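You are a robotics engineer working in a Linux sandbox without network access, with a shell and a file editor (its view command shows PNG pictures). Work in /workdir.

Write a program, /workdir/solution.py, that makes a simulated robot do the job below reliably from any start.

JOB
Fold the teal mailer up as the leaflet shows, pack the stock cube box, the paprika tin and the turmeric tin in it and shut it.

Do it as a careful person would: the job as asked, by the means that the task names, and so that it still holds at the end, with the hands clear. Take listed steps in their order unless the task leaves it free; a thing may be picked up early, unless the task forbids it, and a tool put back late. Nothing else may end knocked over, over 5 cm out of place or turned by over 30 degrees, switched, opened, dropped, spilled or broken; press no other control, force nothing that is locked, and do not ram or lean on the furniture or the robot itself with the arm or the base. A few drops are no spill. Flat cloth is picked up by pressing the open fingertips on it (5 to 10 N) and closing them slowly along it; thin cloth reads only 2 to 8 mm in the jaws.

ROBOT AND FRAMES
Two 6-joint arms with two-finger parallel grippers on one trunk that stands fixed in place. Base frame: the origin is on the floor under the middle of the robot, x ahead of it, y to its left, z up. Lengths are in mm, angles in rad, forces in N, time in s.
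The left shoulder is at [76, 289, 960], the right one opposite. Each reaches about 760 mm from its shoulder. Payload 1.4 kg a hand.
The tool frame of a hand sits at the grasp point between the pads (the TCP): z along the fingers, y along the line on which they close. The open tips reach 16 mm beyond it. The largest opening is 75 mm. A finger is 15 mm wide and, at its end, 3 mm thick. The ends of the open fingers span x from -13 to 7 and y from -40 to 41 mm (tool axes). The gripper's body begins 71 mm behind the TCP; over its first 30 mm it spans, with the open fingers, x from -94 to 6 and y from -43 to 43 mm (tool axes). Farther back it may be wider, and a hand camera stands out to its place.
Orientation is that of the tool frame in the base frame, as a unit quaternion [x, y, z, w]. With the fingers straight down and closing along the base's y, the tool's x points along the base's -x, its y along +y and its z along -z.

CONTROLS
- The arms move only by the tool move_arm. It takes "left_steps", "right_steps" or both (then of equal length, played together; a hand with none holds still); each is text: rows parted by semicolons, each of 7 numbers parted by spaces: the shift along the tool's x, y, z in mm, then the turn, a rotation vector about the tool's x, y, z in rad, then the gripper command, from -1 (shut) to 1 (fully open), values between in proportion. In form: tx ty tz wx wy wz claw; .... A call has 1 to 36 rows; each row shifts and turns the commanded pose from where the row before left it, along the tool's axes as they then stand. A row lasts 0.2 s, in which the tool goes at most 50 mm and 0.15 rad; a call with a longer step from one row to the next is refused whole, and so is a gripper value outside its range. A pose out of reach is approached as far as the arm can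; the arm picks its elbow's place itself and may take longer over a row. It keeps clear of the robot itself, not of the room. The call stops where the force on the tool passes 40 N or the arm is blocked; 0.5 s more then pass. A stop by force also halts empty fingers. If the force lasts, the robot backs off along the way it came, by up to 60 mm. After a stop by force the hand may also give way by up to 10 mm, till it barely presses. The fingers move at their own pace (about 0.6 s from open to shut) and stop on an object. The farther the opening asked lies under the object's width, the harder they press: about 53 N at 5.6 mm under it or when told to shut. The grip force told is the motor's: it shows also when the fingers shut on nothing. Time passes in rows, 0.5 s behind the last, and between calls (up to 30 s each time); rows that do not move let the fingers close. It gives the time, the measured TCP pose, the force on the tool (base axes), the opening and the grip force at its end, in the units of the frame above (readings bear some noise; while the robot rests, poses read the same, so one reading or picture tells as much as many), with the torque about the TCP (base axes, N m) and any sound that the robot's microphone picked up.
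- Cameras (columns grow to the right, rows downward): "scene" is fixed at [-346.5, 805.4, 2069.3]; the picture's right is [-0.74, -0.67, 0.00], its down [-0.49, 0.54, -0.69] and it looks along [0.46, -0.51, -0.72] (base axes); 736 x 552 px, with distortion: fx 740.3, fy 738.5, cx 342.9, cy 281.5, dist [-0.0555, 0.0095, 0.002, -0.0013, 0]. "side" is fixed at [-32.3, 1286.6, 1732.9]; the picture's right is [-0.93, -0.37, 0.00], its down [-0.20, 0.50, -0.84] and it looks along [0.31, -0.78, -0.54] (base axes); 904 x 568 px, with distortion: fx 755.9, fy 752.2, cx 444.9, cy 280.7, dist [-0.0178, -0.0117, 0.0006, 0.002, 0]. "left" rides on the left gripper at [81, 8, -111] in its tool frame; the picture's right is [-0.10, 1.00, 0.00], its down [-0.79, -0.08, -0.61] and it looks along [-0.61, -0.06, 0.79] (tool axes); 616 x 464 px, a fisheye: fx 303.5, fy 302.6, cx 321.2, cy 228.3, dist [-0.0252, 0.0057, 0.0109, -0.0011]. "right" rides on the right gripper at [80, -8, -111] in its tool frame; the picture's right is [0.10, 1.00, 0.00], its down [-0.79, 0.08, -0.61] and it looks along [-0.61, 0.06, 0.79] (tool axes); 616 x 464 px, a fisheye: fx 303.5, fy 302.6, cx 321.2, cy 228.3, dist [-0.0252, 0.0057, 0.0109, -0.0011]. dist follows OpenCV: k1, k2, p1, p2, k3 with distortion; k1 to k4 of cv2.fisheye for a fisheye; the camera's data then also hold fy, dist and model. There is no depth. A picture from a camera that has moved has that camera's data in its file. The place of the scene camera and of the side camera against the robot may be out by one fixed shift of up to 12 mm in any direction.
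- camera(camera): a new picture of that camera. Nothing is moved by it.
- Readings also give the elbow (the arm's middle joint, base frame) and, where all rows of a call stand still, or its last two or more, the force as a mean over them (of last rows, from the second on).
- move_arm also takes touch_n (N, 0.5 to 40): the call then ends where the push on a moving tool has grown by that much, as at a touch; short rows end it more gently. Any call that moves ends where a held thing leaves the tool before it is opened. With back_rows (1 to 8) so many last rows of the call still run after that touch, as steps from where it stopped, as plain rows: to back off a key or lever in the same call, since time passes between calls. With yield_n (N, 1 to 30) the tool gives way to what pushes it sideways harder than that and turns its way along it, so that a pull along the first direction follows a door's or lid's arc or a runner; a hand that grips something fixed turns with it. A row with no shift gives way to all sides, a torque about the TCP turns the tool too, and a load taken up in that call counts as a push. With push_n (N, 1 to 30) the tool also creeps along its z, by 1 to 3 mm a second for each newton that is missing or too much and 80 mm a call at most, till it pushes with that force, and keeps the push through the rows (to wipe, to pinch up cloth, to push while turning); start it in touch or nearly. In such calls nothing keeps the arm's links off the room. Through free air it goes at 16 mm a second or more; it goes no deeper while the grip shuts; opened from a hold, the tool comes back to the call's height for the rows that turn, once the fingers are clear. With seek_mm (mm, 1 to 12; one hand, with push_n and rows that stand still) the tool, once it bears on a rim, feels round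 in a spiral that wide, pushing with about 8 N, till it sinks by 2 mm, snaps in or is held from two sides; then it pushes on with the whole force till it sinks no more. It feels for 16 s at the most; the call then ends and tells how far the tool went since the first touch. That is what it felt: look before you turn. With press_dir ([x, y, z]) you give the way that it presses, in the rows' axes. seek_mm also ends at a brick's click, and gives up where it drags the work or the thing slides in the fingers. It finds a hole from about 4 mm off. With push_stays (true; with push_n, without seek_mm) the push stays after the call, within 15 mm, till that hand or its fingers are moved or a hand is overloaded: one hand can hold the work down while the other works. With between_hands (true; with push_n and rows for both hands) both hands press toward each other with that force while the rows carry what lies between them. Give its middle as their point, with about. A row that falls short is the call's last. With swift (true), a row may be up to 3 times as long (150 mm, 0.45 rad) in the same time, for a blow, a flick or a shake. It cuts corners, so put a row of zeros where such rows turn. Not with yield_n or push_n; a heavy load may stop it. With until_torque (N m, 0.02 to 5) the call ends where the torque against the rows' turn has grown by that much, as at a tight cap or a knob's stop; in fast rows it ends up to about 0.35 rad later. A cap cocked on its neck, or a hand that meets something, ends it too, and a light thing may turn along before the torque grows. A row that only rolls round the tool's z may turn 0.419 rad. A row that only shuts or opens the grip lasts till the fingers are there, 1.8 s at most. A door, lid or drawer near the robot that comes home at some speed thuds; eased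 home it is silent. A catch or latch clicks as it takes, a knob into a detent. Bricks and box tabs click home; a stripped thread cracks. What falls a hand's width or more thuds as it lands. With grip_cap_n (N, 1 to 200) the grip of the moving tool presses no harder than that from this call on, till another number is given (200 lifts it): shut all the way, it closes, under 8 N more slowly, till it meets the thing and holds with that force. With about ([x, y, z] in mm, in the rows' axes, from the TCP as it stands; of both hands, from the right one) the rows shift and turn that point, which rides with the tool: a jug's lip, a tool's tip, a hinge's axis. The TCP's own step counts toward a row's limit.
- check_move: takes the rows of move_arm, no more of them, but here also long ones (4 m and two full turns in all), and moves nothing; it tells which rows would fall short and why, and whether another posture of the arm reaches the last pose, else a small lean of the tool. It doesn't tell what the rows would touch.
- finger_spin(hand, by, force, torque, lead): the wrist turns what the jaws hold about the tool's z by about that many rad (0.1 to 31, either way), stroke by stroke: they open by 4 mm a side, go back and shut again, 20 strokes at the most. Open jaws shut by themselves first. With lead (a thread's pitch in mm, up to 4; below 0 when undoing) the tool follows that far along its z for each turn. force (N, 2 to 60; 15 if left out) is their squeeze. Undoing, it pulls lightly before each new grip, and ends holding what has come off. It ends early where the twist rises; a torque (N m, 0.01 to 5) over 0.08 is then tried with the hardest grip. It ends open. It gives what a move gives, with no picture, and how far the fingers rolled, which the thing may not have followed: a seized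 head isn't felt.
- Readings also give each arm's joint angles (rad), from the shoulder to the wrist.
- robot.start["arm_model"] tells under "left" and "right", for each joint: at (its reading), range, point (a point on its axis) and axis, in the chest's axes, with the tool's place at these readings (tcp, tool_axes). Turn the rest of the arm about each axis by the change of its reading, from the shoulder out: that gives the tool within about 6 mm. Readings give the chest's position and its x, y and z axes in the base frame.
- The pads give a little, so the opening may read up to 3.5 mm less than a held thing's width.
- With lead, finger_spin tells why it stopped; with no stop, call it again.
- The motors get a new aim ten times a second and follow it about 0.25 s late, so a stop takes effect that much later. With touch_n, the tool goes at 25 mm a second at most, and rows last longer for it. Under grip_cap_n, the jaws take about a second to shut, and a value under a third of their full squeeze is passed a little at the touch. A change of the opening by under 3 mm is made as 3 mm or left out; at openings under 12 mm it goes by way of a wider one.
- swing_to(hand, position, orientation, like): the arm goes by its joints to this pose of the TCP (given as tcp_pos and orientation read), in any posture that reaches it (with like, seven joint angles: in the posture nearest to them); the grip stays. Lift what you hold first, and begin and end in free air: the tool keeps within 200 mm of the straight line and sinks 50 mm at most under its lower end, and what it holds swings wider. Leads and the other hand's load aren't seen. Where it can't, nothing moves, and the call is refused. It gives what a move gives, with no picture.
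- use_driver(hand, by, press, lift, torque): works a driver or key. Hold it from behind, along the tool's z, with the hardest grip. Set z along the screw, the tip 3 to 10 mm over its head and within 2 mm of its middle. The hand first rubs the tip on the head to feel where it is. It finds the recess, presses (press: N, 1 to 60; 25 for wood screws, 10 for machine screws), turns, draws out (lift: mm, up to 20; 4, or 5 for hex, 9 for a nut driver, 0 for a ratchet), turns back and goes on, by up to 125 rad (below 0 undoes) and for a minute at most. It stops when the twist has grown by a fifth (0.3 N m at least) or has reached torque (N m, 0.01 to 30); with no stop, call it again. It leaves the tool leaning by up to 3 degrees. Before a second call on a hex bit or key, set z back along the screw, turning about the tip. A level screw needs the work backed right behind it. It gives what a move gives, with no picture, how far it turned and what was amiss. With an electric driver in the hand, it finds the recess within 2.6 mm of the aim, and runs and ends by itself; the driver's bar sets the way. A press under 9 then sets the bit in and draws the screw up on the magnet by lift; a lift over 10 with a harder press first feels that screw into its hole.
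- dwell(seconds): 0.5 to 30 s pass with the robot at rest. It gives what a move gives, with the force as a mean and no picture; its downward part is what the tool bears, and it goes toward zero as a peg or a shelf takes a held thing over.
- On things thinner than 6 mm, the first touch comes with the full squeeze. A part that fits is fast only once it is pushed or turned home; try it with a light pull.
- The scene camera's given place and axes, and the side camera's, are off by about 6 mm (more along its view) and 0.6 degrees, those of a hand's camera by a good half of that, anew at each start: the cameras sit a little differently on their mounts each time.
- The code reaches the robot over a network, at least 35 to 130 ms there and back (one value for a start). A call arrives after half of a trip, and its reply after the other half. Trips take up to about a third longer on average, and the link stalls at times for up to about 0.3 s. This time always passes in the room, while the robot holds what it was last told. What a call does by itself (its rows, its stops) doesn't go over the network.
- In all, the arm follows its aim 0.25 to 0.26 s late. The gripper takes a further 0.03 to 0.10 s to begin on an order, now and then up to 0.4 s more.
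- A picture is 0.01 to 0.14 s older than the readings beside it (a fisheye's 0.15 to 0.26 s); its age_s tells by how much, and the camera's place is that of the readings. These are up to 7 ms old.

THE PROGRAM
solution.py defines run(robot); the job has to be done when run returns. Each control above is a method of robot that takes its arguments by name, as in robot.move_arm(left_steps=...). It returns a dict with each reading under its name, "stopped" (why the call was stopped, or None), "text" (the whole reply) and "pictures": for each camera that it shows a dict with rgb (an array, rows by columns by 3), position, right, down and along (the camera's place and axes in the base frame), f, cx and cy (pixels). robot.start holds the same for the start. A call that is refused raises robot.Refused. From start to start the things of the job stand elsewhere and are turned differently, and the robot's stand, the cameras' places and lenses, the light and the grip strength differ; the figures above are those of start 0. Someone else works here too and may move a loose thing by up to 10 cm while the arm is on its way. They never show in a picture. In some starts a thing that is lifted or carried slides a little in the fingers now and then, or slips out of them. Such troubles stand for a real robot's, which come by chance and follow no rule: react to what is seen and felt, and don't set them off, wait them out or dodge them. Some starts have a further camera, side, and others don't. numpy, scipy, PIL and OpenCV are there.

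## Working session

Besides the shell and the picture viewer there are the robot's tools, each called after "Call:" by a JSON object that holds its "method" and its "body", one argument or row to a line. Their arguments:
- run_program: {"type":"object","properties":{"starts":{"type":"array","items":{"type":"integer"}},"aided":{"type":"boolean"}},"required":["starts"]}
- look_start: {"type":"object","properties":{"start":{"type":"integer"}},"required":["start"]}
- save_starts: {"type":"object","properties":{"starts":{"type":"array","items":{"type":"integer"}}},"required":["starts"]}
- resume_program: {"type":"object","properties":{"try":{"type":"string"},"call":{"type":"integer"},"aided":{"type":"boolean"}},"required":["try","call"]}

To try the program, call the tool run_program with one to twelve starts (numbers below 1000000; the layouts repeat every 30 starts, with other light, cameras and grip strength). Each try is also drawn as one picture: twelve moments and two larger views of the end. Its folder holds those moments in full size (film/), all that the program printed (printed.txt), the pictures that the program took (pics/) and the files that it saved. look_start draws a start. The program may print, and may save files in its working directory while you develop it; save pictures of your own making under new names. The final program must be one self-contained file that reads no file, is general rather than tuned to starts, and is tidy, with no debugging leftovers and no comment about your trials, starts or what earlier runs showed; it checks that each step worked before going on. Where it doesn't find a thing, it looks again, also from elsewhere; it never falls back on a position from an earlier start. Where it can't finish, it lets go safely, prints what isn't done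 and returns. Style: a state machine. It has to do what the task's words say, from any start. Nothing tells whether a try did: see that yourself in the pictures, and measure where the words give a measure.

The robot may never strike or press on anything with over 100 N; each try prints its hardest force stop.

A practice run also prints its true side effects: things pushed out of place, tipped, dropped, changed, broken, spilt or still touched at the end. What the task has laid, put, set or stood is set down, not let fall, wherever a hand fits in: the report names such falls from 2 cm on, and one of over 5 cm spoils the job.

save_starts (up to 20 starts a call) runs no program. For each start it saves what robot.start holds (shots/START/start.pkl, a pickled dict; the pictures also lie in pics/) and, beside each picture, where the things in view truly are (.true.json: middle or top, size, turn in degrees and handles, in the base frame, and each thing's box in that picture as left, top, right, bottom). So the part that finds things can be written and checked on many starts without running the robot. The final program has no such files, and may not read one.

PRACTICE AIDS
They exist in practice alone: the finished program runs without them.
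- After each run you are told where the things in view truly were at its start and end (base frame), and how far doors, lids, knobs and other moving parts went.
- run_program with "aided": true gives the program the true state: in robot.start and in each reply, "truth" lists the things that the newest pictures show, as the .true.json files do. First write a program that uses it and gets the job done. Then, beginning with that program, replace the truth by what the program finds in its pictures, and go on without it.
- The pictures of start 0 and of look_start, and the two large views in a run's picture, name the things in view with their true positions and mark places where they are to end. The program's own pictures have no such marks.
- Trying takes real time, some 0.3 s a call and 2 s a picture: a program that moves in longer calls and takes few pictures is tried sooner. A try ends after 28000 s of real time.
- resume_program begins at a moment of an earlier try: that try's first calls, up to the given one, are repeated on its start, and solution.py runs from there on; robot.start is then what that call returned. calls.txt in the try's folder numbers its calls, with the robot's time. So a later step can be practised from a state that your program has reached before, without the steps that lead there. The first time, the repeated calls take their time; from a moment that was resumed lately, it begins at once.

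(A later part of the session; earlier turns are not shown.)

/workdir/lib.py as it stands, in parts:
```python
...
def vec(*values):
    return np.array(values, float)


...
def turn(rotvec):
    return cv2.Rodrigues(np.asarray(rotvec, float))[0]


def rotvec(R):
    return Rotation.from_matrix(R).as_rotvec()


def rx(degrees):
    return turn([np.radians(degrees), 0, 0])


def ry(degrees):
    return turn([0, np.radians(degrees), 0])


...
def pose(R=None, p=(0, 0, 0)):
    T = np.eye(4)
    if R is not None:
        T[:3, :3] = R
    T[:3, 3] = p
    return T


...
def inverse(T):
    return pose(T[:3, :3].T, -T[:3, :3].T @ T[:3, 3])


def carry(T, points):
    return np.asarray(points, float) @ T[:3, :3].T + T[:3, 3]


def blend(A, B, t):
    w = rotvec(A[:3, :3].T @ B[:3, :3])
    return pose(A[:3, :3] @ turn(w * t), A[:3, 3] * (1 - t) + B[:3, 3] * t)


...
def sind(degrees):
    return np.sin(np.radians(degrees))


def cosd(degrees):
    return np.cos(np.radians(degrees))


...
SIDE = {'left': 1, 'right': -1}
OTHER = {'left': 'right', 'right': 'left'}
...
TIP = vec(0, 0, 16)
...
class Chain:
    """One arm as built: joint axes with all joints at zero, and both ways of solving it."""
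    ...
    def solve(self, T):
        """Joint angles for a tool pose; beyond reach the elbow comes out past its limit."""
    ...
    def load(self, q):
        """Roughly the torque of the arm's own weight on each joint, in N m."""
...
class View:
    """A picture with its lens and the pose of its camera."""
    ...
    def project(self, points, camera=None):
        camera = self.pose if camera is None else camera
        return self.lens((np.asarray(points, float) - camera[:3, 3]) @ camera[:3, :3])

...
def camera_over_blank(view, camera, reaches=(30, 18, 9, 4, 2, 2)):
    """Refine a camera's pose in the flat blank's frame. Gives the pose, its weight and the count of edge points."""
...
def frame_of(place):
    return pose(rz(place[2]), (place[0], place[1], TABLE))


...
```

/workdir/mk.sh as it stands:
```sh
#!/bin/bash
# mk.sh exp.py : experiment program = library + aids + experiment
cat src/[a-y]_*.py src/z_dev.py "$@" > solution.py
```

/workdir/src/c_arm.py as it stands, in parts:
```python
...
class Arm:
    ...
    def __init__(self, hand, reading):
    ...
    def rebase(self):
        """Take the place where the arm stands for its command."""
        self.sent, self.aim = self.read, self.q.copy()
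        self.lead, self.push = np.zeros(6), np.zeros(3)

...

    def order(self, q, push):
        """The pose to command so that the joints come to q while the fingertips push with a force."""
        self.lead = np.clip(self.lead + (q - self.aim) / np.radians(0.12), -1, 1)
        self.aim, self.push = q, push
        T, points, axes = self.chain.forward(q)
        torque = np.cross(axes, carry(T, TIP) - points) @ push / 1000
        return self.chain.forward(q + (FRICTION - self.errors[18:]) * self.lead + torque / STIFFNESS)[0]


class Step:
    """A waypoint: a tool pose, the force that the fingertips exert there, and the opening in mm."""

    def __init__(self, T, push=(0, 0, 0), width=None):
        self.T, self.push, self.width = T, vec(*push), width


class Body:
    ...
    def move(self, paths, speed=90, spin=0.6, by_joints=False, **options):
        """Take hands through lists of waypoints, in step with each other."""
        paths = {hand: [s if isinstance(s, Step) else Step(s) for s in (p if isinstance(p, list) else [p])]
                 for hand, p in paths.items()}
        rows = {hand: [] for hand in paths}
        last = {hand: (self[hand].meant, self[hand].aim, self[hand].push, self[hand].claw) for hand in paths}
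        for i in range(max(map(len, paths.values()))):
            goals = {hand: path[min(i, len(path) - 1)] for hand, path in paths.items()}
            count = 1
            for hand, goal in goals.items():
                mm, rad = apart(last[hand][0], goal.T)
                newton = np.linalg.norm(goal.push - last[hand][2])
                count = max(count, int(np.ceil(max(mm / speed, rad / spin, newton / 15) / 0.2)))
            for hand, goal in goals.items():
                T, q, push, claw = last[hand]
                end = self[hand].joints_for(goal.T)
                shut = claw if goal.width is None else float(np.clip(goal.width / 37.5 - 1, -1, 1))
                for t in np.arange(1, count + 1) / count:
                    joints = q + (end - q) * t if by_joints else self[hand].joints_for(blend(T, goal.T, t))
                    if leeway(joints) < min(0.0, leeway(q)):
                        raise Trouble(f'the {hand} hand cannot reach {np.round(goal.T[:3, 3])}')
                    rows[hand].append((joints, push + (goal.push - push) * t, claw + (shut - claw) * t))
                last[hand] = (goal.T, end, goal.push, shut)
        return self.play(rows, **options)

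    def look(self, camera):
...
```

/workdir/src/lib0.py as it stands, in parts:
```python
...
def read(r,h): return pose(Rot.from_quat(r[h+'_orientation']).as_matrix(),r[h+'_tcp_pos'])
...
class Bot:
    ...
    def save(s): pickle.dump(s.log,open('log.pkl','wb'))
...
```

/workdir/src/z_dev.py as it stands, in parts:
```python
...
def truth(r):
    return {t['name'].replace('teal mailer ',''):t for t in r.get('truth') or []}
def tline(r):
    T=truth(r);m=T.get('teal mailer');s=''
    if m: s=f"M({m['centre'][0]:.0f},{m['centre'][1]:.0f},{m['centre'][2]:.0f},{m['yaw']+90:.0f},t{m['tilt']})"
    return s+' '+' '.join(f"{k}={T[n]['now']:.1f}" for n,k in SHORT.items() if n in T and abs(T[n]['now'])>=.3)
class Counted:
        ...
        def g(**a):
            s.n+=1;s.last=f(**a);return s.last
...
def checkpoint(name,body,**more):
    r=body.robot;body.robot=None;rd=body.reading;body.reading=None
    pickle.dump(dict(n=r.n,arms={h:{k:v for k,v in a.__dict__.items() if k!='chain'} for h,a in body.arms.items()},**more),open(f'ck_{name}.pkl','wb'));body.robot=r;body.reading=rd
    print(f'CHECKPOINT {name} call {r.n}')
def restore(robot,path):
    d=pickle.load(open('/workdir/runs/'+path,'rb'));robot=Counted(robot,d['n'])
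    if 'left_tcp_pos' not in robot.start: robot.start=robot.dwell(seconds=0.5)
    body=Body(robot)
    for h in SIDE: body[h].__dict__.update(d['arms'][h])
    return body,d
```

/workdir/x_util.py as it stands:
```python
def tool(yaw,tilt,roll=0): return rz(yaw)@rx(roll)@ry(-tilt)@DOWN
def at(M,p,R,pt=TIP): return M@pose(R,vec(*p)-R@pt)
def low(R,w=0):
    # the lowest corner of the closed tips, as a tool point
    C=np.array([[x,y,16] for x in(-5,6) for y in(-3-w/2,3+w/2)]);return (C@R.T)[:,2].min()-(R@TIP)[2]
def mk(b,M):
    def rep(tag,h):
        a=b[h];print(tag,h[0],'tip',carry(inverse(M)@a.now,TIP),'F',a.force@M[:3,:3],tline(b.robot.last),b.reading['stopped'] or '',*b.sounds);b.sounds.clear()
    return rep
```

```bash
cd /workdir && cat > g1.py <<'E'
from lib import *
import pickle,re,glob
np.set_printoptions(precision=0,suppress=True,linewidth=200)
CH={h:Chain(SIDE[h]) for h in SIDE}
def frames(h,T):
    c=CH[h];q=c.solve(T);F=[];A=np.eye(4)
    for p,a,ang in zip(c.points,c.axes,q):
        R=turn(a*ang);A=A@pose(R,p-R@p);F.append(A)
    s=SIDE[h];Mi=np.diag([1,s,1,1.]);O=pose(p=(0,300*s,0))@Mi
    return np.array([F[1]@O,F[2]@O,F[3]@O,F[4]@O,F[5]@c.tool@Mi])   # upper, fore, l4, l5, tool
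AA=[];BB=[]
for f in glob.glob('runs/*/guard.pkl'):
    for d in pickle.load(open(f,'rb')):
        m=re.findall(r'(\w+) hand would fall short: [^(]*\(row (\d+): ([^;]*);',d['text']);h=d['mover']
        if any(int(r)==1 for _,r,_ in m) or len(m)>1: continue
        k=int(m[0][1])-1 if m else None;why=m[0][2] if m else ''
        Ts=d['P'][h]
        if k is None: S=[(Ts[-1],0)]
        else: S=[(blend(Ts[k-1],Ts[k],.5),1)]
        for T,lab in S:
            if d['body']:
                if lab and 'body' not in why: continue
                BB.append((frames(h,T),d['width'],lab,SIDE[h]))
            else:
                if lab and 'other' not in why: continue
                o=OTHER[h];AA.append((frames(h,T),frames(o,d['P'][o][0]),d['width'],lab))
pickle.dump((AA,BB),open('guard_data.pkl','wb'));print(len(AA),sum(a[3] for a in AA),len(BB),sum(a[2] for a in BB))
E
python3 g1.py; cat > g2.py <<'E'
import numpy as np,pickle
np.set_printoptions(precision=0,suppress=True,linewidth=200)
AA,BB=pickle.load(open('guard_data.pkl','rb'))
FA=np.array([a[0] for a in AA]);FB=np.array([a[1] for a in AA]);Wd=np.array([a[2] for a in AA],float);L=np.array([a[3] for a in AA])
# link, x,y,z,r, finger side
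S=[(4,0,0,8,10,1),(4,0,0,8,10,-1),(4,-14,5,-25,20,1),(4,-14,-5,-25,20,-1),(4,-20,10,-60,25,1),(4,-20,-10,-60,25,-1),(4,-60,10,-65,25,1),(4,-60,-10,-65,25,-1),
(4,-15,25,-90,25,0),(4,-15,-25,-90,25,0),(4,-70,25,-90,25,0),(4,-70,-25,-90,25,0),(4,-44,0,-130,40,0),(4,85,25,-120,25,0),(4,85,-10,-120,25,0),(4,70,0,-140,25,0),(4,30,0,-130,20,0),(4,-44,0,-166,40,0),
(3,20,0,1543,40,0),(2,20,0,1545,40,0),(2,55,0,1545,35,0),(2,-15,0,1545,35,0),(2,20,0,1505,35,0),(1,20,20,1469,35,0),(1,20,-20,1469,35,0),(1,20,0,1420,35,0),(1,20,0,1370,35,0),(1,25,0,1310,35,0)]
S=np.array(S,float);lk=S[:,0].astype(int);fs=S[:,5];X=S[:,1:5].copy();X0=X.copy()
def cen(F,X):
    P=X[None,:,:3]+(Wd[:,None]*fs[None]/2)[...,None]*np.array([0,1,0]);G=F[:,lk]
    return np.einsum('nkij,nkj->nki',G[...,:3,:3],P)+G[...,:3,3],G[...,:3,:3]
m=np.zeros_like(X);v=m.copy()
for it in range(900):
    A,RA=cen(FA,X);B,RB=cen(FB,X);D=A[:,:,None]-B[:,None];dist=np.linalg.norm(D,axis=3);gap=dist-X[None,:,None,3]-X[None,None,:,3]
    tau=max(.7,6*(1-it/500));g=gap.min((1,2));w=np.exp(-(gap-g[:,None,None])/tau);w/=w.sum((1,2),keepdims=True)
    e=np.where(L==1,g,np.minimum(g,0));de=np.clip(e,-6,6)[:,None,None]*w
    U=D/dist[...,None]*de[...,None]
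    G=np.zeros_like(X);G[:,:3]=np.einsum('nkij,nki->kj',RA,U.sum(2))-np.einsum('nkij,nki->kj',RB,U.sum(1));G[:,3]=-de.sum((0,2))-de.sum((0,1))
    G+=(X-X0)*.05
    m=.9*m+.1*G;v=.99*v+.01*G*G;X-=(.6 if it<600 else .15)*m/(np.sqrt(v/(1-.99**(it+1)))+1e-3)
    if it%150==0 or it==899: print(it,np.sqrt((e[L==1]**2).mean()).round(1),np.percentile(e[L==1],[1,5,25,50,75,95,99]),(e[L==0]<-5).sum())
use=(w[L==1].sum((0,2))+w[L==1].sum((0,1)))
for k in range(len(S)): print(lk[k],X[k],fs[k],int(use[k]))
pickle.dump((lk,X,fs),open('guard_fit.pkl','wb'))
E
time python3 g2.py
```

```text
1944 1481 524 451
0 25.5 [-48. -41. -31. -17.   5.  26.  36.] 347
150 4.9 [-11.  -8.  -3.   0.   3.   8.  13.] 15
300 4.6 [-10.  -7.  -3.   0.   3.   8.  13.] 13
450 4.5 [-10.  -7.  -2.   0.   3.   7.  13.] 11
600 4.5 [-10.  -7.  -2.   0.   3.   7.  14.] 12
750 4.5 [-10.  -7.  -2.   0.   3.   7.  14.] 12
899 4.5 [-10.  -7.  -2.   0.   3.   7.  14.] 12
4 [ 13. -20. -42.   4.] 1.0 36
4 [  5. -23.  34.   8.] -1.0 40
4 [-27.  36. -31.   5.] 1.0 32
4 [-10. -17. -19.   6.] -1.0 63
4 [-37.   9. -39.   5.] 1.0 25
4 [-20. -29. -66.   6.] -1.0 75
4 [-90.  14. -55.   8.] 1.0 112
4 [-47.   1. -79.   6.] -1.0 48
4 [-32.  25. -83.   7.] 0.0 36
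4 [-19. -48. -83.   4.] 0.0 72
4 [-95.  20. -86.   8.] 0.0 81
4 [-94. -36. -74.   8.] 0.0 174
4 [ -44.  -11. -153.   23.] 0.0 104
4 [  93.    7. -126.   10.] 0.0 147
4 [  81.    3. -102.    7.] 0.0 58
4 [  83.   -1. -131.    4.] 0.0 57
4 [  29.   -3. -121.    6.] 0.0 47
4 [ -49.    2. -158.   28.] 0.0 51
3 [   9.   22. 1530.   18.] 0.0 27
2 [  18.    6. 1545.   36.] 0.0 56
2 [  29.  -11. 1549.   21.] 0.0 48
2 [ -45.    1. 1540.   36.] 0.0 1169
2 [  13.   -1. 1484.   46.] 0.0 192
1 [  29.    4. 1470.   47.] 0.0 42
1 [   6.  -19. 1469.   31.] 0.0 72
1 [  21.  -30. 1440.   19.] 0.0 34
1 [  39.   -8. 1385.   21.] 0.0 23
1 [  24.  -13. 1247.   71.] 0.0 29
real	2m18.153s
user	2m3.478s
sys	0m12.389s
```

```bash
cd /workdir && cat > g3.py <<'E'
import numpy as np,pickle
from scipy.optimize import least_squares
np.set_printoptions(precision=0,suppress=True,linewidth=200)
AA,BB=pickle.load(open('guard_data.pkl','rb'))
FA=np.array([a[0] for a in AA]);FB=np.array([a[1] for a in AA]);Wd=np.array([a[2] for a in AA],float);L=np.array([a[3] for a in AA])
FC=np.array([a[0] for a in BB]);WC=np.array([a[1] for a in BB],float);LC=np.array([a[2] for a in BB])
# symmetric pairs: link,x,y,z,r,finger,mirror
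S=[(4,0,2,10,7,1,1),(4,-5,6,-20,12,1,1),(4,-25,3,-20,8,1,1),(4,-10,10,-55,15,1,1),(4,-45,5,-50,10,1,1),(4,-85,10,-62,8,1,1),
(4,-8,35,-82,12,0,1),(4,-88,30,-80,12,0,1),(4,-44,20,-90,25,0,1),(4,-44,0,-125,32,0,0),(4,-44,0,-160,32,0,0),(4,90,7,-122,14,0,0),(4,80,5,-105,12,0,0),(4,50,3,-124,9,0,0),(4,15,0,-124,9,0,0),
(2,18,0,1545,36,0,0),(2,-45,0,1542,36,0,0),(2,13,0,1490,44,0,0),(1,25,0,1470,47,0,0),(1,22,0,1420,32,0,0),(1,30,0,1360,32,0,0),(1,35,0,1300,38,0,0)]
S=np.array(S,float);idx=np.r_[np.arange(len(S)),np.nonzero(S[:,6])[0]];sg=np.r_[np.ones(len(S)),-np.ones(int(S[:,6].sum()))]
lk=S[idx,0].astype(int);fs=S[idx,5]*sg;X0=S[:,1:5].copy()
def full(X): Y=X[idx].copy();Y[:,1]*=sg;return Y
def cen(F,Y,W):
    P=Y[None,:,:3]+(W[:,None]*fs[None]/2)[...,None]*np.array([0,1,0]);G=F[:,lk]
    return (G[...,:3,:3]@P[...,None])[...,0]+G[...,:3,3],G[...,:3,:3]
def boxgap(C,Y,B): 
    dx=C[...,0]-B[0];dz=np.maximum(C[...,2]-B[2],B[1]-C[...,2]);return np.where((dx>0)|(dz>0),np.hypot(np.maximum(dx,0),np.maximum(dz,0)),np.maximum(dx,dz))-Y[:,3]
x=np.r_[X0.ravel(),130,850,900];ar=np.arange(len(L));ac=np.arange(len(LC))
for outer in range(8):
    Y=full(x[:-3].reshape(-1,4));A,_=cen(FA,Y,Wd);B,_=cen(FB,Y,Wd);gap=np.linalg.norm(A[:,:,None]-B[:,None],axis=3)-Y[None,:,None,3]-Y[None,None,:,3]
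    i,j=np.unravel_index(gap.reshape(len(L),-1).argmin(1),gap.shape[1:]);k=boxgap(cen(FC,Y,WC)[0],Y,x[-3:]).argmin(1)
    def one(F,Y,W,i,ar):
        P=Y[i,:3]+(W*fs[i]/2)[:,None]*np.array([0,1,0]);G=F[ar,lk[i]];return (G[:,:3,:3]@P[...,None])[...,0]+G[:,:3,3]
    xp=x.copy()
    def res(x):
        Y=full(x[:-3].reshape(-1,4));g=np.linalg.norm(one(FA,Y,Wd,i,ar)-one(FB,Y,Wd,j,ar),axis=1)-Y[i,3]-Y[j,3];c=boxgap(one(FC,Y,WC,k,ac),Y[k],x[-3:])
        return np.r_[np.where(L==1,g,np.minimum(g,0)),np.where(LC==1,c,np.minimum(c,0)),(x[:-3]-X0.ravel())*.7,(x-xp)*.7]
    r=res(x);e=r[:len(L)][L==1];c=r[len(L):len(L)+len(LC)][LC==1];print(outer,np.percentile(e,[1,5,25,50,75,95,99]),np.percentile(c,[1,5,25,50,75,95,99]),x[-3:])
    x=least_squares(res,x,loss='soft_l1',f_scale=4,max_nfev=8).x
X=x[:-3].reshape(-1,4)
for n in range(len(S)): print(int(S[n,0]),X[n],S[n,5:],(idx[i]==n)[L==1].sum()+(idx[j]==n)[L==1].sum(),(idx[k]==n)[LC==1].sum())
E
time python3 g3.py
```

```text
0 [-28. -24. -13.  -6.   1.   8.  14.] [-35. -27.   1.  20.  31.  45.  63.] [130. 850. 900.]
1 [-12. -10.  -5.  -2.   2.   8.  15.] [-46. -33. -13.  -3.   2.  21.  45.] [163. 779. 893.]
2 [-10.  -7.  -3.  -0.   3.   8.  15.] [-33. -19.  -6.  -1.   4.  33.  50.] [162. 782. 879.]
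3 [-10.  -7.  -3.   0.   3.   8.  14.] [-25. -12.  -4.  -1.   4.  38.  55.] [161. 784. 871.]
4 [-10.  -7.  -3.   0.   3.   8.  14.] [-21. -10.  -4.  -0.   4.  37.  58.] [161. 786. 869.]
5 [-10.  -7.  -3.   0.   3.   8.  13.] [-19. -10.  -3.  -0.   4.  38.  60.] [161. 787. 867.]
6 [-10.  -7.  -3.   0.   3.   8.  13.] [-18.  -9.  -3.  -0.   3.  38.  61.] [161. 787. 867.]
7 [-10.  -7.  -3.   0.   3.   8.  13.] [-18.  -9.  -3.  -0.   3.  38.  62.] [161. 789. 867.]
4 [ 4.  1. 18.  5.] [1. 1.] 50 123
4 [  5.  10. -21.   5.] [1. 1.] 63 74
4 [-33.  10. -17.   5.] [1. 1.] 65 22
4 [ -4.  27. -62.   5.] [1. 1.] 80 41
4 [-62.  17. -47.   6.] [1. 1.] 61 10
4 [-93.  18. -58.   5.] [1. 1.] 188 23
4 [  1.  38. -80.   4.] [0. 1.] 72 19
4 [-93.  32. -79.   7.] [0. 1.] 182 26
4 [-40.  42. -89.   6.] [0. 1.] 98 8
4 [ -46.    1. -157.   32.] [0. 0.] 115 4
4 [ -44.   -0. -156.   32.] [0. 0.] 76 0
4 [  90.    7. -126.   11.] [0. 0.] 191 48
4 [  86.    3. -100.    4.] [0. 0.] 48 46
4 [  48.    3. -123.    6.] [0. 0.] 48 0
4 [  17.    3. -124.    5.] [0. 0.] 25 0
2 [  17.    7. 1538.   41.] [0. 0.] 106 7
2 [ -46.    1. 1541.   36.] [0. 0.] 1164 0
2 [  13.   -0. 1482.   47.] [0. 0.] 160 0
1 [  15.   -6. 1467.   44.] [0. 0.] 121 0
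1 [  31.   -3. 1422.   28.] [0. 0.] 13 0
1 [  28.    0. 1362.   31.] [0. 0.] 22 0
1 [  38.  -30. 1266.   40.] [0. 0.] 14 0
real	0m5.975s
user	0m10.139s
sys	0m0.297s
```

```bash
cd /workdir && cat > top.py <<'E'
from lib import *
import pickle,json,glob
from PIL import Image,ImageDraw
tiles=[]
for s in range(30):
    st=pickle.load(open(f'shots/{s}/start.pkl','rb'));out=[]
    X,Y=np.meshgrid(np.arange(950,50,-3.5),np.arange(560,-480,-3.5),indexing='ij');P=np.stack([X,Y,X*0+741],-1);acc=[]
    for c in('scene','side'):
        v=View(st['pictures'][c]);px=v.project(P).astype(np.float32);acc.append(cv2.remap(v.rgb,px[...,0],px[...,1],cv2.INTER_LINEAR).astype(float))
    a=np.where((acc[0].mean(2)>acc[1].mean(2))[...,None],acc[0],acc[0])
    a=np.where((acc[0].mean(2)<55)[...,None],acc[1],acc[0])
    im=Image.fromarray(a.astype(np.uint8));d=ImageDraw.Draw(im)
    for x in(200,400,600,800): d.line([(0,(950-x)/3.5),(8,(950-x)/3.5)],fill='red')
    d.line([(560/3.5,245),(560/3.5,257)],fill='red');d.ellipse([(560-100)/3.5-2,550/3.5-2,(560-100)/3.5+2,550/3.5+2],fill='red');d.text((2,2),str(s),fill='yellow');tiles.append(im)
w,h=tiles[0].size;W=Image.new('RGB',(w*6,h*5))
for k,t in enumerate(tiles): W.paste(t,(k%6*w,k//6*h))
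W.save('/tmp/top.png');print(W.size)
names=set()
for f in glob.glob('shots/*/pics/*.true.json'): names|={t['name'] for t in json.load(open(f))['things']}
print([n for n in names if 'mailer' not in n])
E
python3 top.py
```

```text
(1788, 1290)
['red lead', 'stock cube box', 'blue lead', 'paprika tin', 'turmeric tin', 'goods board']
```

View /tmp/top.png

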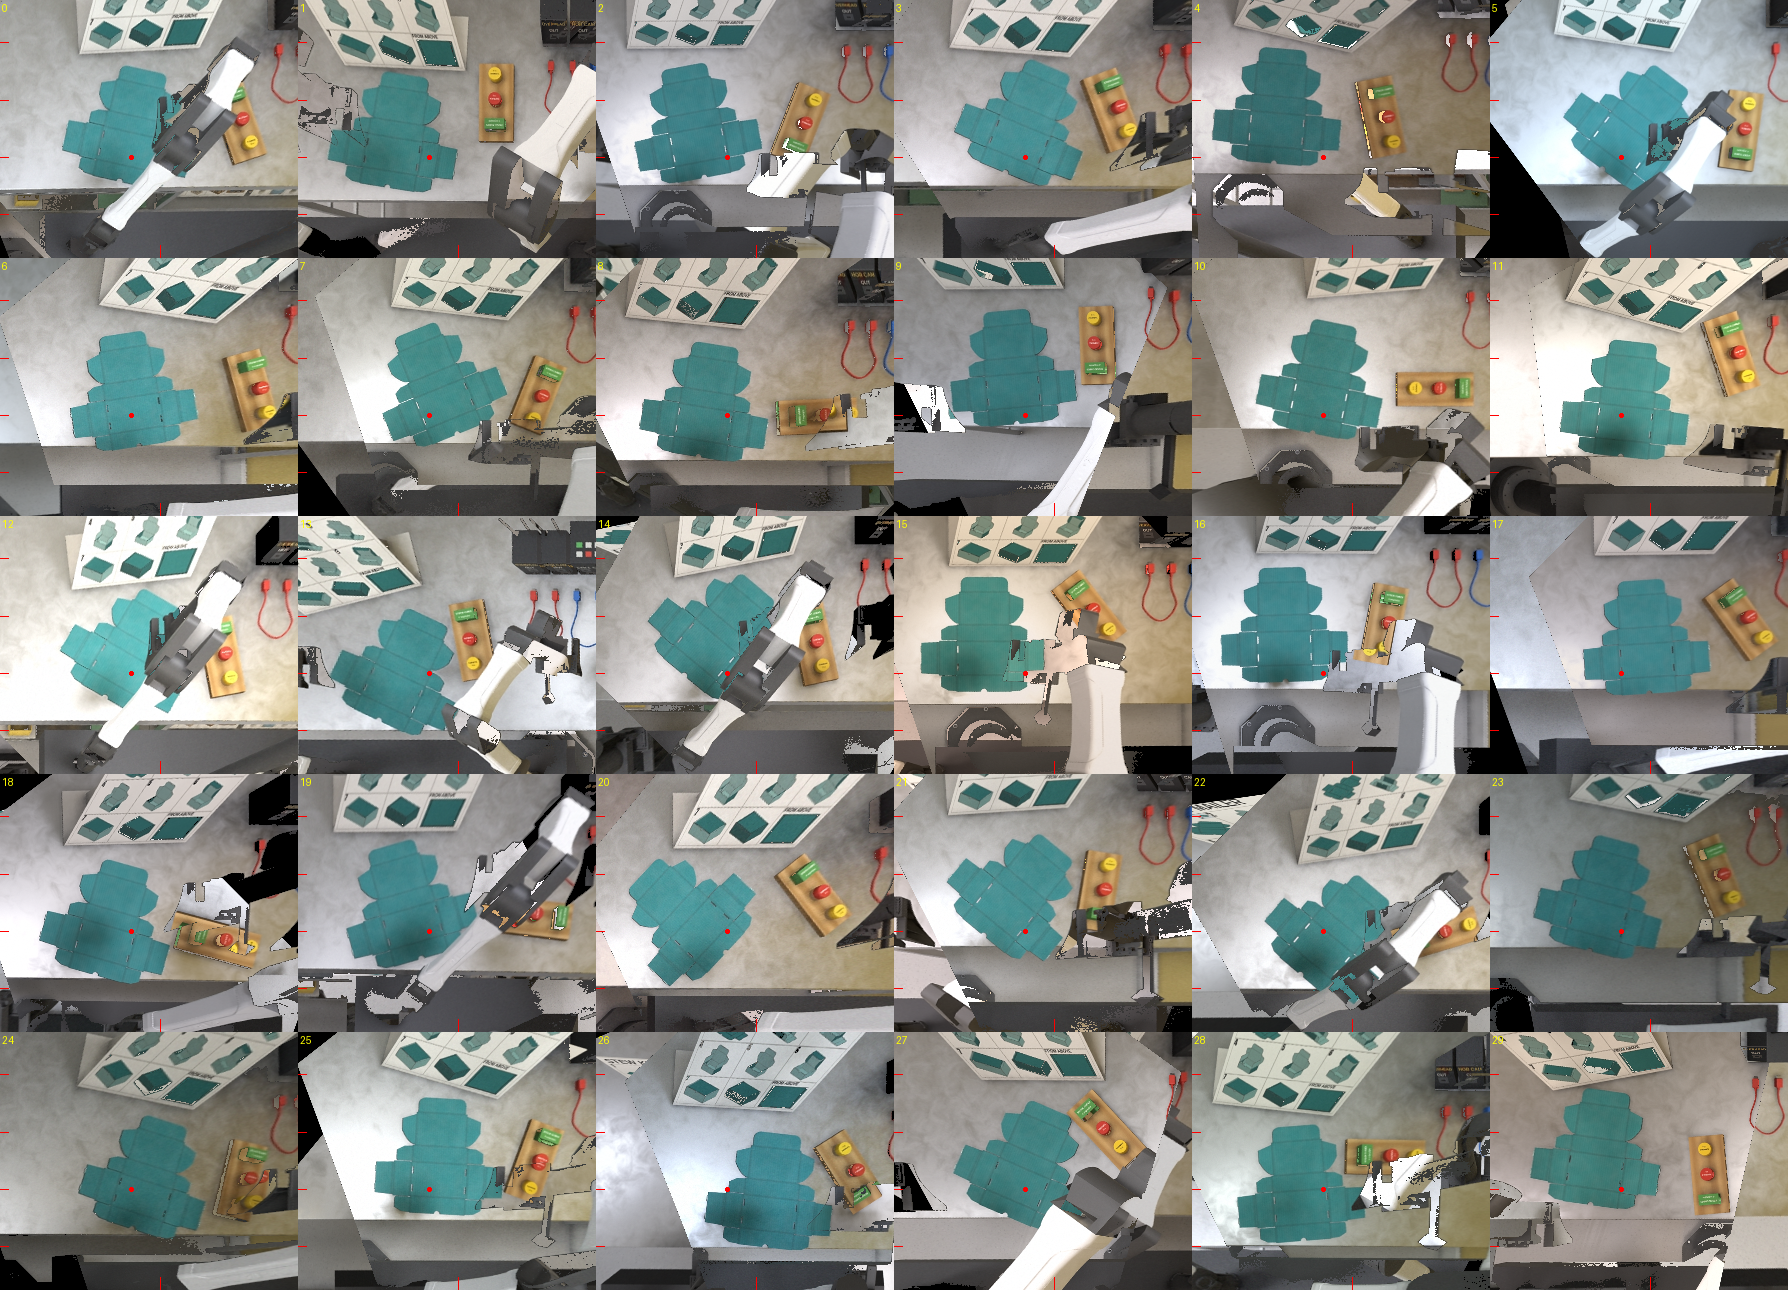

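```bash
cd /workdir
python3 - <<'E'
s=open('src/c_arm.py').read()
s=s.replace("def order(self, q, push):","def order(self, q, push):").replace("torque = np.cross(axes, carry(T, TIP) - points) @ push / 1000","torque = np.cross(axes, carry(T, TIP + (0, push[3], 0)) - points) @ push[:3] / 1000")
s=s.replace("self.lead, self.push = np.zeros(6), np.zeros(3)","self.lead, self.push = np.zeros(6), np.zeros(4)")
s=s.replace("""def __init__(self, T, push=(0, 0, 0), width=None):
        self.T, self.push, self.width = T, vec(*push), width""","""def __init__(self, T, push=(0, 0, 0), width=None, offset=0.0):
        self.T, self.push, self.width = T, vec(*push, offset), width""")
s=s.replace("newton = np.linalg.norm(goal.push - last[hand][2])","newton = np.linalg.norm((goal.push - last[hand][2])[:3])")
open('src/c_arm.py','w').write(s)
s=open('src/z_dev.py').read()
s=s.replace("    return body,d","    for h in SIDE: body[h].push=np.r_[body[h].push,0][:4]\n    return body,d")
open('src/z_dev.py','w').write(s)
E
cat > e12.py <<'E'
def pinch_lift(b,h,M,origin,out,L,a,sgn,tilt,top,rep,F=8,N=14,hold=5):
    # origin: point on the crease, out: direction of the flat panel; sgn: tool y = sgn*out
    out=vec(*out);up=vec(0,0,1);W=M[:3,:3]
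    def frame(rho):
        e=out*cosd(rho)+up*sind(rho);n=-out*sind(rho)+up*cosd(rho);y=sgn*e;z=-n
        return np.c_[np.cross(y,z),y,z]@ry(-tilt)
    def P(rho,w,lift=0):
        R=frame(rho);corner=vec(6 if tilt>=0 else -5,-sgn*(w/2+(3 if rho>0 else 0)),16);mid=corner*(0 if tilt==0 else 1,1,1)
        return at(M,vec(*origin)-out*(a+(3 if rho>0 else 0))+up*(3+lift),R,mid)
    w0=min(75,L+a+7);r0=-np.degrees(3/w0)
    b.move({h:Step(P(r0,w0,45),width=w0)},speed=200,by_joints=True,grip_cap_n=200);b.look(h)
    b.move({h:[P(r0,w0,4),Step(P(r0,w0),(0,0,-N),offset=-sgn*w0*.4)]},speed=50);rep('down',h)
    S=Step(P(r0,L+a),(0,0,-N),width=0,offset=-sgn*w0*.4)
    b.move({h:[S]*6},grip_cap_n=F);print('w',b[h].width,b.reading[h+'_grasp_force']);rep('shut',h)
    for ths in((5,10,15),(22,30),(37,top)):
        path=[]
        for th in ths:
            dx,dy=L*cosd(th)+1.5*sind(th)+a,L*sind(th)-1.5*cosd(th)-1.5;w=np.hypot(dx,dy)
            path.append(Step(P(np.degrees(np.arctan2(dy,dx)),w),(0,0,-N),offset=-sgn*w/2))
        b.move({h:path},spin=.4);print('w',b[h].width,end=' ');rep(f'th{th}',h)
    b.robot.dwell(seconds=hold);rep('held',h);b.look('side')
    T=b[h].meant;b.move({h:[Step(T,width=75)]*2+[Step(pose(p=(0,0,40))@T)]},grip_cap_n=200);rep('free',h)
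def run(robot):
    b,d=restore(robot,'007_start11/ck_cal.pkl');pl=d['place'];M=frame_of(pl);rep=mk(b,M)
    R=tool(0,20);z=3-low(R)
    b.move({'left':Step(at(M,(0,0,40),R),width=70)},speed=200,by_joints=True)
    b.move({'left':[at(M,(0,0,z+3),R),Step(at(M,(0,0,z),R),(0,0,-8))]},speed=50);rep('press','left')
    pl2=pl+[25,20,6];M2=frame_of(pl2)
    b.move({'left':Step(at(M2,(0,0,z),R),(2,1.5,-8))},speed=40);rep('dragged','left')
    b.move({'left':[at(M2,(0,0,z),R),at(M2,(0,0,70),R)]},speed=60);rep('up','left')
    v=b.look('left');cam,w,n=camera_over_blank(v,inverse(M2)@v.pose);Ms=v.pose@inverse(cam);print(pl2,Ms[:3,3],np.degrees(rotvec(Ms[:3,:3])),n)
    m=truth(b.robot.last)['teal mailer'];pl=pl+vec(m['centre'][0]-364,m['centre'][1]-84,m['yaw']+96);M=frame_of(pl);rep=mk(b,M);print(pl)
    checkpoint('drag',b,place=pl)
    pinch_lift(b,'left',M,(187,87,0),(0,1,0),48,10,1,15,45,rep)
    pinch_lift(b,'left',M,(0,159.7,0),(0,1,0),58,10,1,0,45,rep)
    pinch_lift(b,'left',M,(-59,40,0),(-1,0,0),57,8,-1,0,45,rep)
    b.move({'left':PARK['left']},speed=200,by_joints=True);b.look('side')
    checkpoint('lifted',b,place=pl)
E
./mk.sh x_util.py e12.py
```

```text
(no output)
```

Call:
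{"method": "resume_program", "body": {
  "try": "007_start11",
  "call": 35,
  "aided": true
}}

```text
start 11: the program crashed; ended at 60 s after 11 calls; force stops 0; side effects: kit box left dust is still touched; picture: runs/018_start11/film.png
truly, at the start (base frame, mm): teal mailer middle [364.0, 84.0, 741.0], turned -96.0 degrees; stock cube box middle [683.0, -249.0, 762.0], turned -71.0 degrees; teal mailer inside top [368.0, 84.0, 743.0], turned -96.0 degrees; paprika tin middle [603.0, -277.0, 762.0], turned -71.0 degrees; turmeric tin middle [523.0, -305.0, 762.0], turned -71.0 degrees; teal mailer front wall middle [277.0, 93.0, 741.0], turned to 0.0 degrees (shut 90.0, open 0.0); teal mailer right front ear middle [265.0, -27.0, 741.0], turned to -0.0 degrees (shut 90.0, open 0.0); teal mailer right outer wall middle [351.0, -43.0, 741.0], turned to -0.0 degrees (shut 90.0, open 0.0); teal mailer right wall top middle [347.0, -75.0, 741.0], turned to 0.0 degrees (shut 90.0, open 0.0); teal mailer right inner wall middle [344.0, -107.0, 741.0], turned to 0.0 degrees (shut 90.0, open 0.0); teal mailer left front ear middle [290.0, 214.0, 741.0], turned to -0.0 degrees (shut 90.0, open 0.0); teal mailer back wall middle [452.0, 75.0, 741.0], turned to -0.0 degrees (shut 90.0, open 0.0); teal mailer right back ear middle [437.0, -45.0, 741.0], turned to 0.0 degrees (shut 90.0, open 0.0); teal mailer left outer wall middle [377.0, 211.0, 741.0], turned to -0.0 degrees (shut 90.0, open 0.0); teal mailer left wall top middle [381.0, 243.0, 741.0], turned to 0.0 degrees (shut 90.0, open 0.0); teal mailer left back ear middle [463.0, 195.0, 741.0], turned to 0.0 degrees (shut 90.0, open 0.0)
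truly, at the end (base frame, mm): teal mailer middle [376.0, 96.0, 742.0], turned -96.0 degrees; stock cube box middle [683.0, -249.0, 762.0], turned -71.0 degrees; teal mailer inside top [380.0, 95.0, 743.0], turned -96.0 degrees; paprika tin middle [603.0, -277.0, 762.0], turned -71.0 degrees; turmeric tin middle [523.0, -305.0, 762.0], turned -71.0 degrees; teal mailer left lid wing middle [563.0, 181.0, 751.0], turned to 27.5 degrees (shut 90.0, open 0.0); teal mailer left back ear middle [476.0, 206.0, 742.0], turned to 0.1 degrees (shut 90.0, open 0.0); teal mailer lid middle [550.0, 76.0, 741.0], turned to 0.0 degrees (shut 90.0, open 0.0); teal mailer tuck flap middle [632.0, 67.0, 742.0], turned to 0.2 degrees (shut 90.0, open 0.0); teal mailer back wall middle [464.0, 86.0, 742.0], turned to -0.1 degrees (shut 90.0, open 0.0); teal mailer left outer wall middle [390.0, 222.0, 742.0], turned to 0.1 degrees (shut 90.0, open 0.0); teal mailer left wall top middle [394.0, 255.0, 742.0], turned to -0.0 degrees (shut 90.0, open 0.0); teal mailer left inner wall middle [398.0, 286.0, 742.0], turned to -0.0 degrees (shut 90.0, open 0.0); teal mailer right lid wing middle [539.0, -32.0, 742.0], turned to 0.1 degrees (shut 90.0, open 0.0); teal mailer right back ear middle [449.0, -34.0, 742.0], turned to 0.0 degrees (shut 90.0, open 0.0); mailer leaflet middle [822.0, 67.0, 873.0], turned -105.0 degrees
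truly, parts that move: teal mailer front wall turns from 90 (shut) to 0 (open) degrees: 0 at the start, 0 to 0.1 on the way, 0.1 at the end; teal mailer right front ear turns from 90 (shut) to 0 (open) degrees: -0 at the start, -0 to -0 on the way, 0 at the end; teal mailer right outer wall turns from 90 (shut) to 0 (open) degrees: -0 at the start, -0 to -0 on the way, 0 at the end; teal mailer right wall top turns from 90 (shut) to 0 (open) degrees: 0 at the start, 0 to 0 on the way, -0 at the end; teal mailer right inner wall turns from 90 (shut) to 0 (open) degrees: 0 at the start, 0 to 0 on the way, 0 at the end; teal mailer left front ear turns from 90 (shut) to 0 (open) degrees: -0 at the start, -0 to -0 on the way, 0 at the end; teal mailer back wall turns from 90 (shut) to 0 (open) degrees: -0 at the start, -0.1 to -0 on the way, -0.1 at the end; teal mailer right back ear turns from 90 (shut) to 0 (open) degrees: 0 at the start, 0 to 0 on the way, 0 at the end
press l tip [-4.8 -1.3  4. ] F [-1.4  0.4 11.3] M(364,84,741,-6,t0)  
dragged l tip [15.5 20.7  4. ] F [-3.9 -1.8  8.5] M(376,95,741,-7,t0)  
up l tip [22.8 22.7 69.8] F [-0.3 -0.5 -2.1] M(376,95,742,-7,t0)  
[385.1 106.5   0.3] [373.   97.6 741.6] [-0.1 -0.2 -5.9] 198
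[372.1  97.5  -6.7]
CHECKPOINT drag call 40
down l tip [188.3 114.8  -1.1] F [-6.3 -0.1 17.1] M(376,95,742,-7,t0) wL=1.1 
w 55.0 9.8
shut l tip [188.1 111.   -1.4] F [ 3.2  0.7 15.5] M(377,96,742,-6,t0) wL=1.1 
w 54.4 th15 l tip [188.7 109.3   5.1] F [ 2.1  1.1 14.3] M(377,96,742,-6,t0) wL=15.1 
w 44.7 th30 l tip [188.9 109.   10.1] F [ 6.9 -1.4 12.3] M(376,96,742,-6,t0) wL=27.5 
Traceback (most recent call last):
  File "solution.py", line 571, in run
    pinch_lift(b,'left',M,(187,87,0),(0,1,0),48,10,1,15,45,rep)
    ~~~~~~~~~~^^^^^^^^^^^^^^^^^^^^^^^^^^^^^^^^^^^^^^^^^^^^^^^^^
  File "solution.py", line 557, in pinch_lift
    b.move({h:path},spin=.4);print('w',b[h].width,end=' ');rep(f'th{th}',h)
    ~~~~~~^^^^^^^^^^^^^^^^^^
  File "solution.py", line 417, in move
    raise Trouble(f'the {hand} hand cannot reach {np.round(goal.T[:3, 3])}')
<run_path>.Trouble: the left hand cannot reach [570. 168. 773.]
```

```bash
cd /workdir && python3 - <<'E'
s=open('e12.py').read()
open('x_pinch.py','w').write(s[:s.index('def run(')])
E
cat > e13.py <<'E'
def run(robot):
    b,d=restore(robot,'007_start11/ck_cal.pkl');pl=d['place'];M=frame_of(pl);rep=mk(b,M)
    b.move({'left':Step(at(M,(0,0,40),tool(0,0)),width=70)},speed=200,by_joints=True);b.look('left');s=1
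    for tilt,roll,w,N in((0,0,70,8),(0,0,70,20),(0,0,70,4),(-8,0,70,8),(8,0,70,8),(25,0,70,8),(0,0,0,8),(0,15,0,8),(0,0,70,8)):
        R=tool(0,tilt,roll);z=3-low(R,0)
        b.move({'left':[Step(at(M,(20,-15*s,z+10),R),width=w),at(M,(20,-15*s,z+3),R),Step(at(M,(20,-15*s,z),R),(0,0,-N))]},speed=50)
        p0=carry(inverse(M)@b['left'].now,TIP);m0=truth(b.robot.last)['teal mailer']['centre']
        b.move({'left':Step(at(M,(20,15*s,z),R),(0,s*N*.4,-N))},speed=25)
        p1=carry(inverse(M)@b['left'].now,TIP);m1=truth(b.robot.last)['teal mailer']['centre'];print(tilt,roll,w,N,'tip',p0,p1-p0,'card',vec(*m1)-m0,b['left'].force,tline(b.robot.last))
        b.move({'left':[at(M,(20,15*s,z),R),at(M,(20,15*s,z+10),R)]},speed=60);s=-s
E
./mk.sh x_util.py e13.py
```

```text
(no output)
```

Call:
{"method": "resume_program", "body": {
  "try": "007_start11",
  "call": 35,
  "aided": true
}}

```text
start 11: the program ran to its end; ended at 93 s after 29 calls; force stops 0; side effects: none; picture: runs/019_start11/film.png
truly, at the start (base frame, mm): teal mailer middle [364.0, 84.0, 741.0], turned -96.0 degrees; stock cube box middle [683.0, -249.0, 762.0], turned -71.0 degrees; teal mailer inside top [368.0, 84.0, 743.0], turned -96.0 degrees; paprika tin middle [603.0, -277.0, 762.0], turned -71.0 degrees; turmeric tin middle [523.0, -305.0, 762.0], turned -71.0 degrees; teal mailer front wall middle [277.0, 93.0, 741.0], turned to 0.0 degrees (shut 90.0, open 0.0); teal mailer right front ear middle [265.0, -27.0, 741.0], turned to -0.0 degrees (shut 90.0, open 0.0); teal mailer right outer wall middle [351.0, -43.0, 741.0], turned to -0.0 degrees (shut 90.0, open 0.0); teal mailer right wall top middle [347.0, -75.0, 741.0], turned to 0.0 degrees (shut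 90.0, open 0.0); teal mailer right inner wall middle [344.0, -107.0, 741.0], turned to 0.0 degrees (shut 90.0, open 0.0); teal mailer left front ear middle [290.0, 214.0, 741.0], turned to -0.0 degrees (shut 90.0, open 0.0); teal mailer back wall middle [452.0, 75.0, 741.0], turned to -0.0 degrees (shut 90.0, open 0.0); teal mailer right back ear middle [437.0, -45.0, 741.0], turned to 0.0 degrees (shut 90.0, open 0.0); teal mailer left outer wall middle [377.0, 211.0, 741.0], turned to -0.0 degrees (shut 90.0, open 0.0); teal mailer left wall top middle [381.0, 243.0, 741.0], turned to 0.0 degrees (shut 90.0, open 0.0); teal mailer left back ear middle [463.0, 195.0, 741.0], turned to 0.0 degrees (shut 90.0, open 0.0)
truly, at the end (base frame, mm): teal mailer middle [357.0, 98.0, 741.0], turned -97.0 degrees; stock cube box middle [683.0, -249.0, 762.0], turned -71.0 degrees; teal mailer inside top [361.0, 97.0, 743.0], turned -97.0 degrees; paprika tin middle [603.0, -277.0, 762.0], turned -71.0 degrees; turmeric tin middle [523.0, -305.0, 762.0], turned -71.0 degrees; teal mailer back wall middle [444.0, 87.0, 742.0], turned to 0.0 degrees (shut 90.0, open 0.0); teal mailer front wall middle [269.0, 109.0, 742.0], turned to 0.1 degrees (shut 90.0, open 0.0); teal mailer left outer wall middle [372.0, 224.0, 742.0], turned to 0.1 degrees (shut 90.0, open 0.0); teal mailer left back ear middle [458.0, 207.0, 742.0], turned to 0.1 degrees (shut 90.0, open 0.0); teal mailer right outer wall middle [341.0, -29.0, 742.0], turned to 0.0 degrees (shut 90.0, open 0.0); teal mailer right back ear middle [428.0, -33.0, 742.0], turned to 0.0 degrees (shut 90.0, open 0.0); teal mailer lid middle [530.0, 76.0, 742.0], turned to -0.0 degrees (shut 90.0, open 0.0); teal mailer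 left wall top middle [376.0, 257.0, 742.0], turned to 0.0 degrees (shut 90.0, open 0.0); teal mailer left front ear middle [285.0, 229.0, 742.0], turned to 0.0 degrees (shut 90.0, open 0.0); teal mailer right wall top middle [337.0, -61.0, 742.0], turned to 0.0 degrees (shut 90.0, open 0.0); teal mailer right front ear middle [256.0, -12.0, 742.0], turned to 0.0 degrees (shut 90.0, open 0.0)
truly, parts that move: teal mailer front wall turns from 90 (shut) to 0 (open) degrees: 0 at the start, 0 to 0.1 on the way, 0.1 at the end; teal mailer right front ear turns from 90 (shut) to 0 (open) degrees: -0 at the start, -0 to -0 on the way, 0 at the end; teal mailer right outer wall turns from 90 (shut) to 0 (open) degrees: -0 at the start, -0 to 0.3 on the way, 0 at the end; teal mailer right wall top turns from 90 (shut) to 0 (open) degrees: 0 at the start, 0 to 0 on the way, 0 at the end; teal mailer right inner wall turns from 90 (shut) to 0 (open) degrees: 0 at the start, 0 to 0 on the way, 0 at the end; teal mailer left front ear turns from 90 (shut) to 0 (open) degrees: -0 at the start, -0 to -0 on the way, 0 at the end; teal mailer back wall turns from 90 (shut) to 0 (open) degrees: -0 at the start, -0 to -0 on the way, 0 at the end; teal mailer right back ear turns from 90 (shut) to 0 (open) degrees: 0 at the start, 0 to 0 on the way, 0 at the end
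0 0 70 8 tip [ 16.8 -14.    1.2] [ 2.  29.1  0.7] card [ 3. 23.  0.] [ 3.2 -4.7  5.6] M(367,107,741,-7,t0) 
0 0 70 20 tip [16.4 17.  -0.4] [ -4.2 -28.7   1.5] card [ -6. -22.   0.] [ 0.7  8.1 15.9] M(361,85,741,-7,t0) oR=0.3
0 0 70 4 tip [ 18.  -15.1   1.9] [ 2.5 30.3  0.2] card [ 1. 13.  0.] [ 4.1 -4.5  2.9] M(362,98,741,-7,t0) 
-8 0 70 8 tip [16.9 16.8  2.4] [ -3.5 -28.2   0.7] card [ -7. -19.   0.] [-2.5  4.4  7.9] M(355,79,741,-7,t0) 
8 0 70 8 tip [ 15.  -12.4   2.2] [ 4.2 27.1  0.7] card [ 4. 18.  0.] [ 2.8 -5.4  4.8] M(358,96,741,-7,t0) 
25 0 70 8 tip [14.8 15.5  4.4] [  3.  -27.2   1.6] card [  1. -18.   0.] [-0.5  4.3  6.9] M(359,79,741,-7,t0) 
0 0 0 8 tip [ 16.6 -12.9   0.8] [ 2.3 24.4  0.7] card [ 2. 17.  0.] [ 2.8 -5.6  5.4] M(361,94,741,-7,t0) 
0 15 0 8 tip [15.3 17.5  1.6] [ -5.4 -25.4   0.7] card [ -6. -16.   0.] [-1.2  4.7  4.3] M(355,78,741,-7,t0) 
0 0 70 8 tip [ 16.8 -13.1   0.8] [ 2.  30.3  0.8] card [ 2. 20.  0.] [ 1.9 -4.4  6. ] M(357,98,741,-7,t0)
```

```bash
cd /workdir
cat > e14.py <<'E'
def run(robot):
    b,d=restore(robot,'018_start11/ck_drag.pkl');pl=d['place'];M=frame_of(pl);rep=mk(b,M);W=M[:3,:3]
    pinch_lift(b,'left',M,(0,159.7,0),(0,1,0),58,10,1,0,50,rep,F=5,N=18)
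    pinch_lift(b,'left',M,(-59,60,0),(-1,0,0),57,8,-1,0,50,rep,F=5,N=18)
    b.move({'left':pose(p=(0,120,40))@b['left'].meant},speed=200)
    checkpoint('lifted',b,place=pl)
    R=tool(70,40);b.move({'right':Step(at(M,(25,-40,60),R),width=40)},speed=200,by_joints=True);z=3-low(R)
    b.move({'right':[at(M,(25,-40,z+3),R),Step(at(M,(25,-40,z),R),(0,0,-20))]},speed=50)
    def P(th,r,back=12):
        R=rx(-25)@ry(-back)@tool(-90,0)
        return at(M,(-59-r*cosd(th)-4.5*sind(th),30,1.5+r*sind(th)-4.5*cosd(th)),R)
    b.move({'left':[Step(pose(p=(0,0,60))@P(8,75),width=0),P(8,75)]},speed=120);b.look('left');rep('start','left')
    def dw(n): b.robot.dwell(seconds=n);print(f'   {n}s',tline(b.robot.last)[20:])
    b.move({'left':[P(12,55),P(30,45)]},speed=50);rep('30','left')
    for th,hold in((60,0),(90,0),(120,30),(145,8)):
        b.move({'left':[P(a,42,12 if a<90 else 0) for a in range(45,th+1,5)]},speed=80);rep(f'push{th}','left');print('   meant',carry(inverse(M)@b['left'].meant,TIP))
        if hold: dw(hold);b.look('side')
        b.move({'left':[P(a,42,12 if a<90 else 0) for a in range(th,14,-15)]},speed=80);rep('  back','left')
    b.look('side');b.look('right')
E
./mk.sh x_util.py x_pinch.py e14.py
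```

```text
(no output)
```

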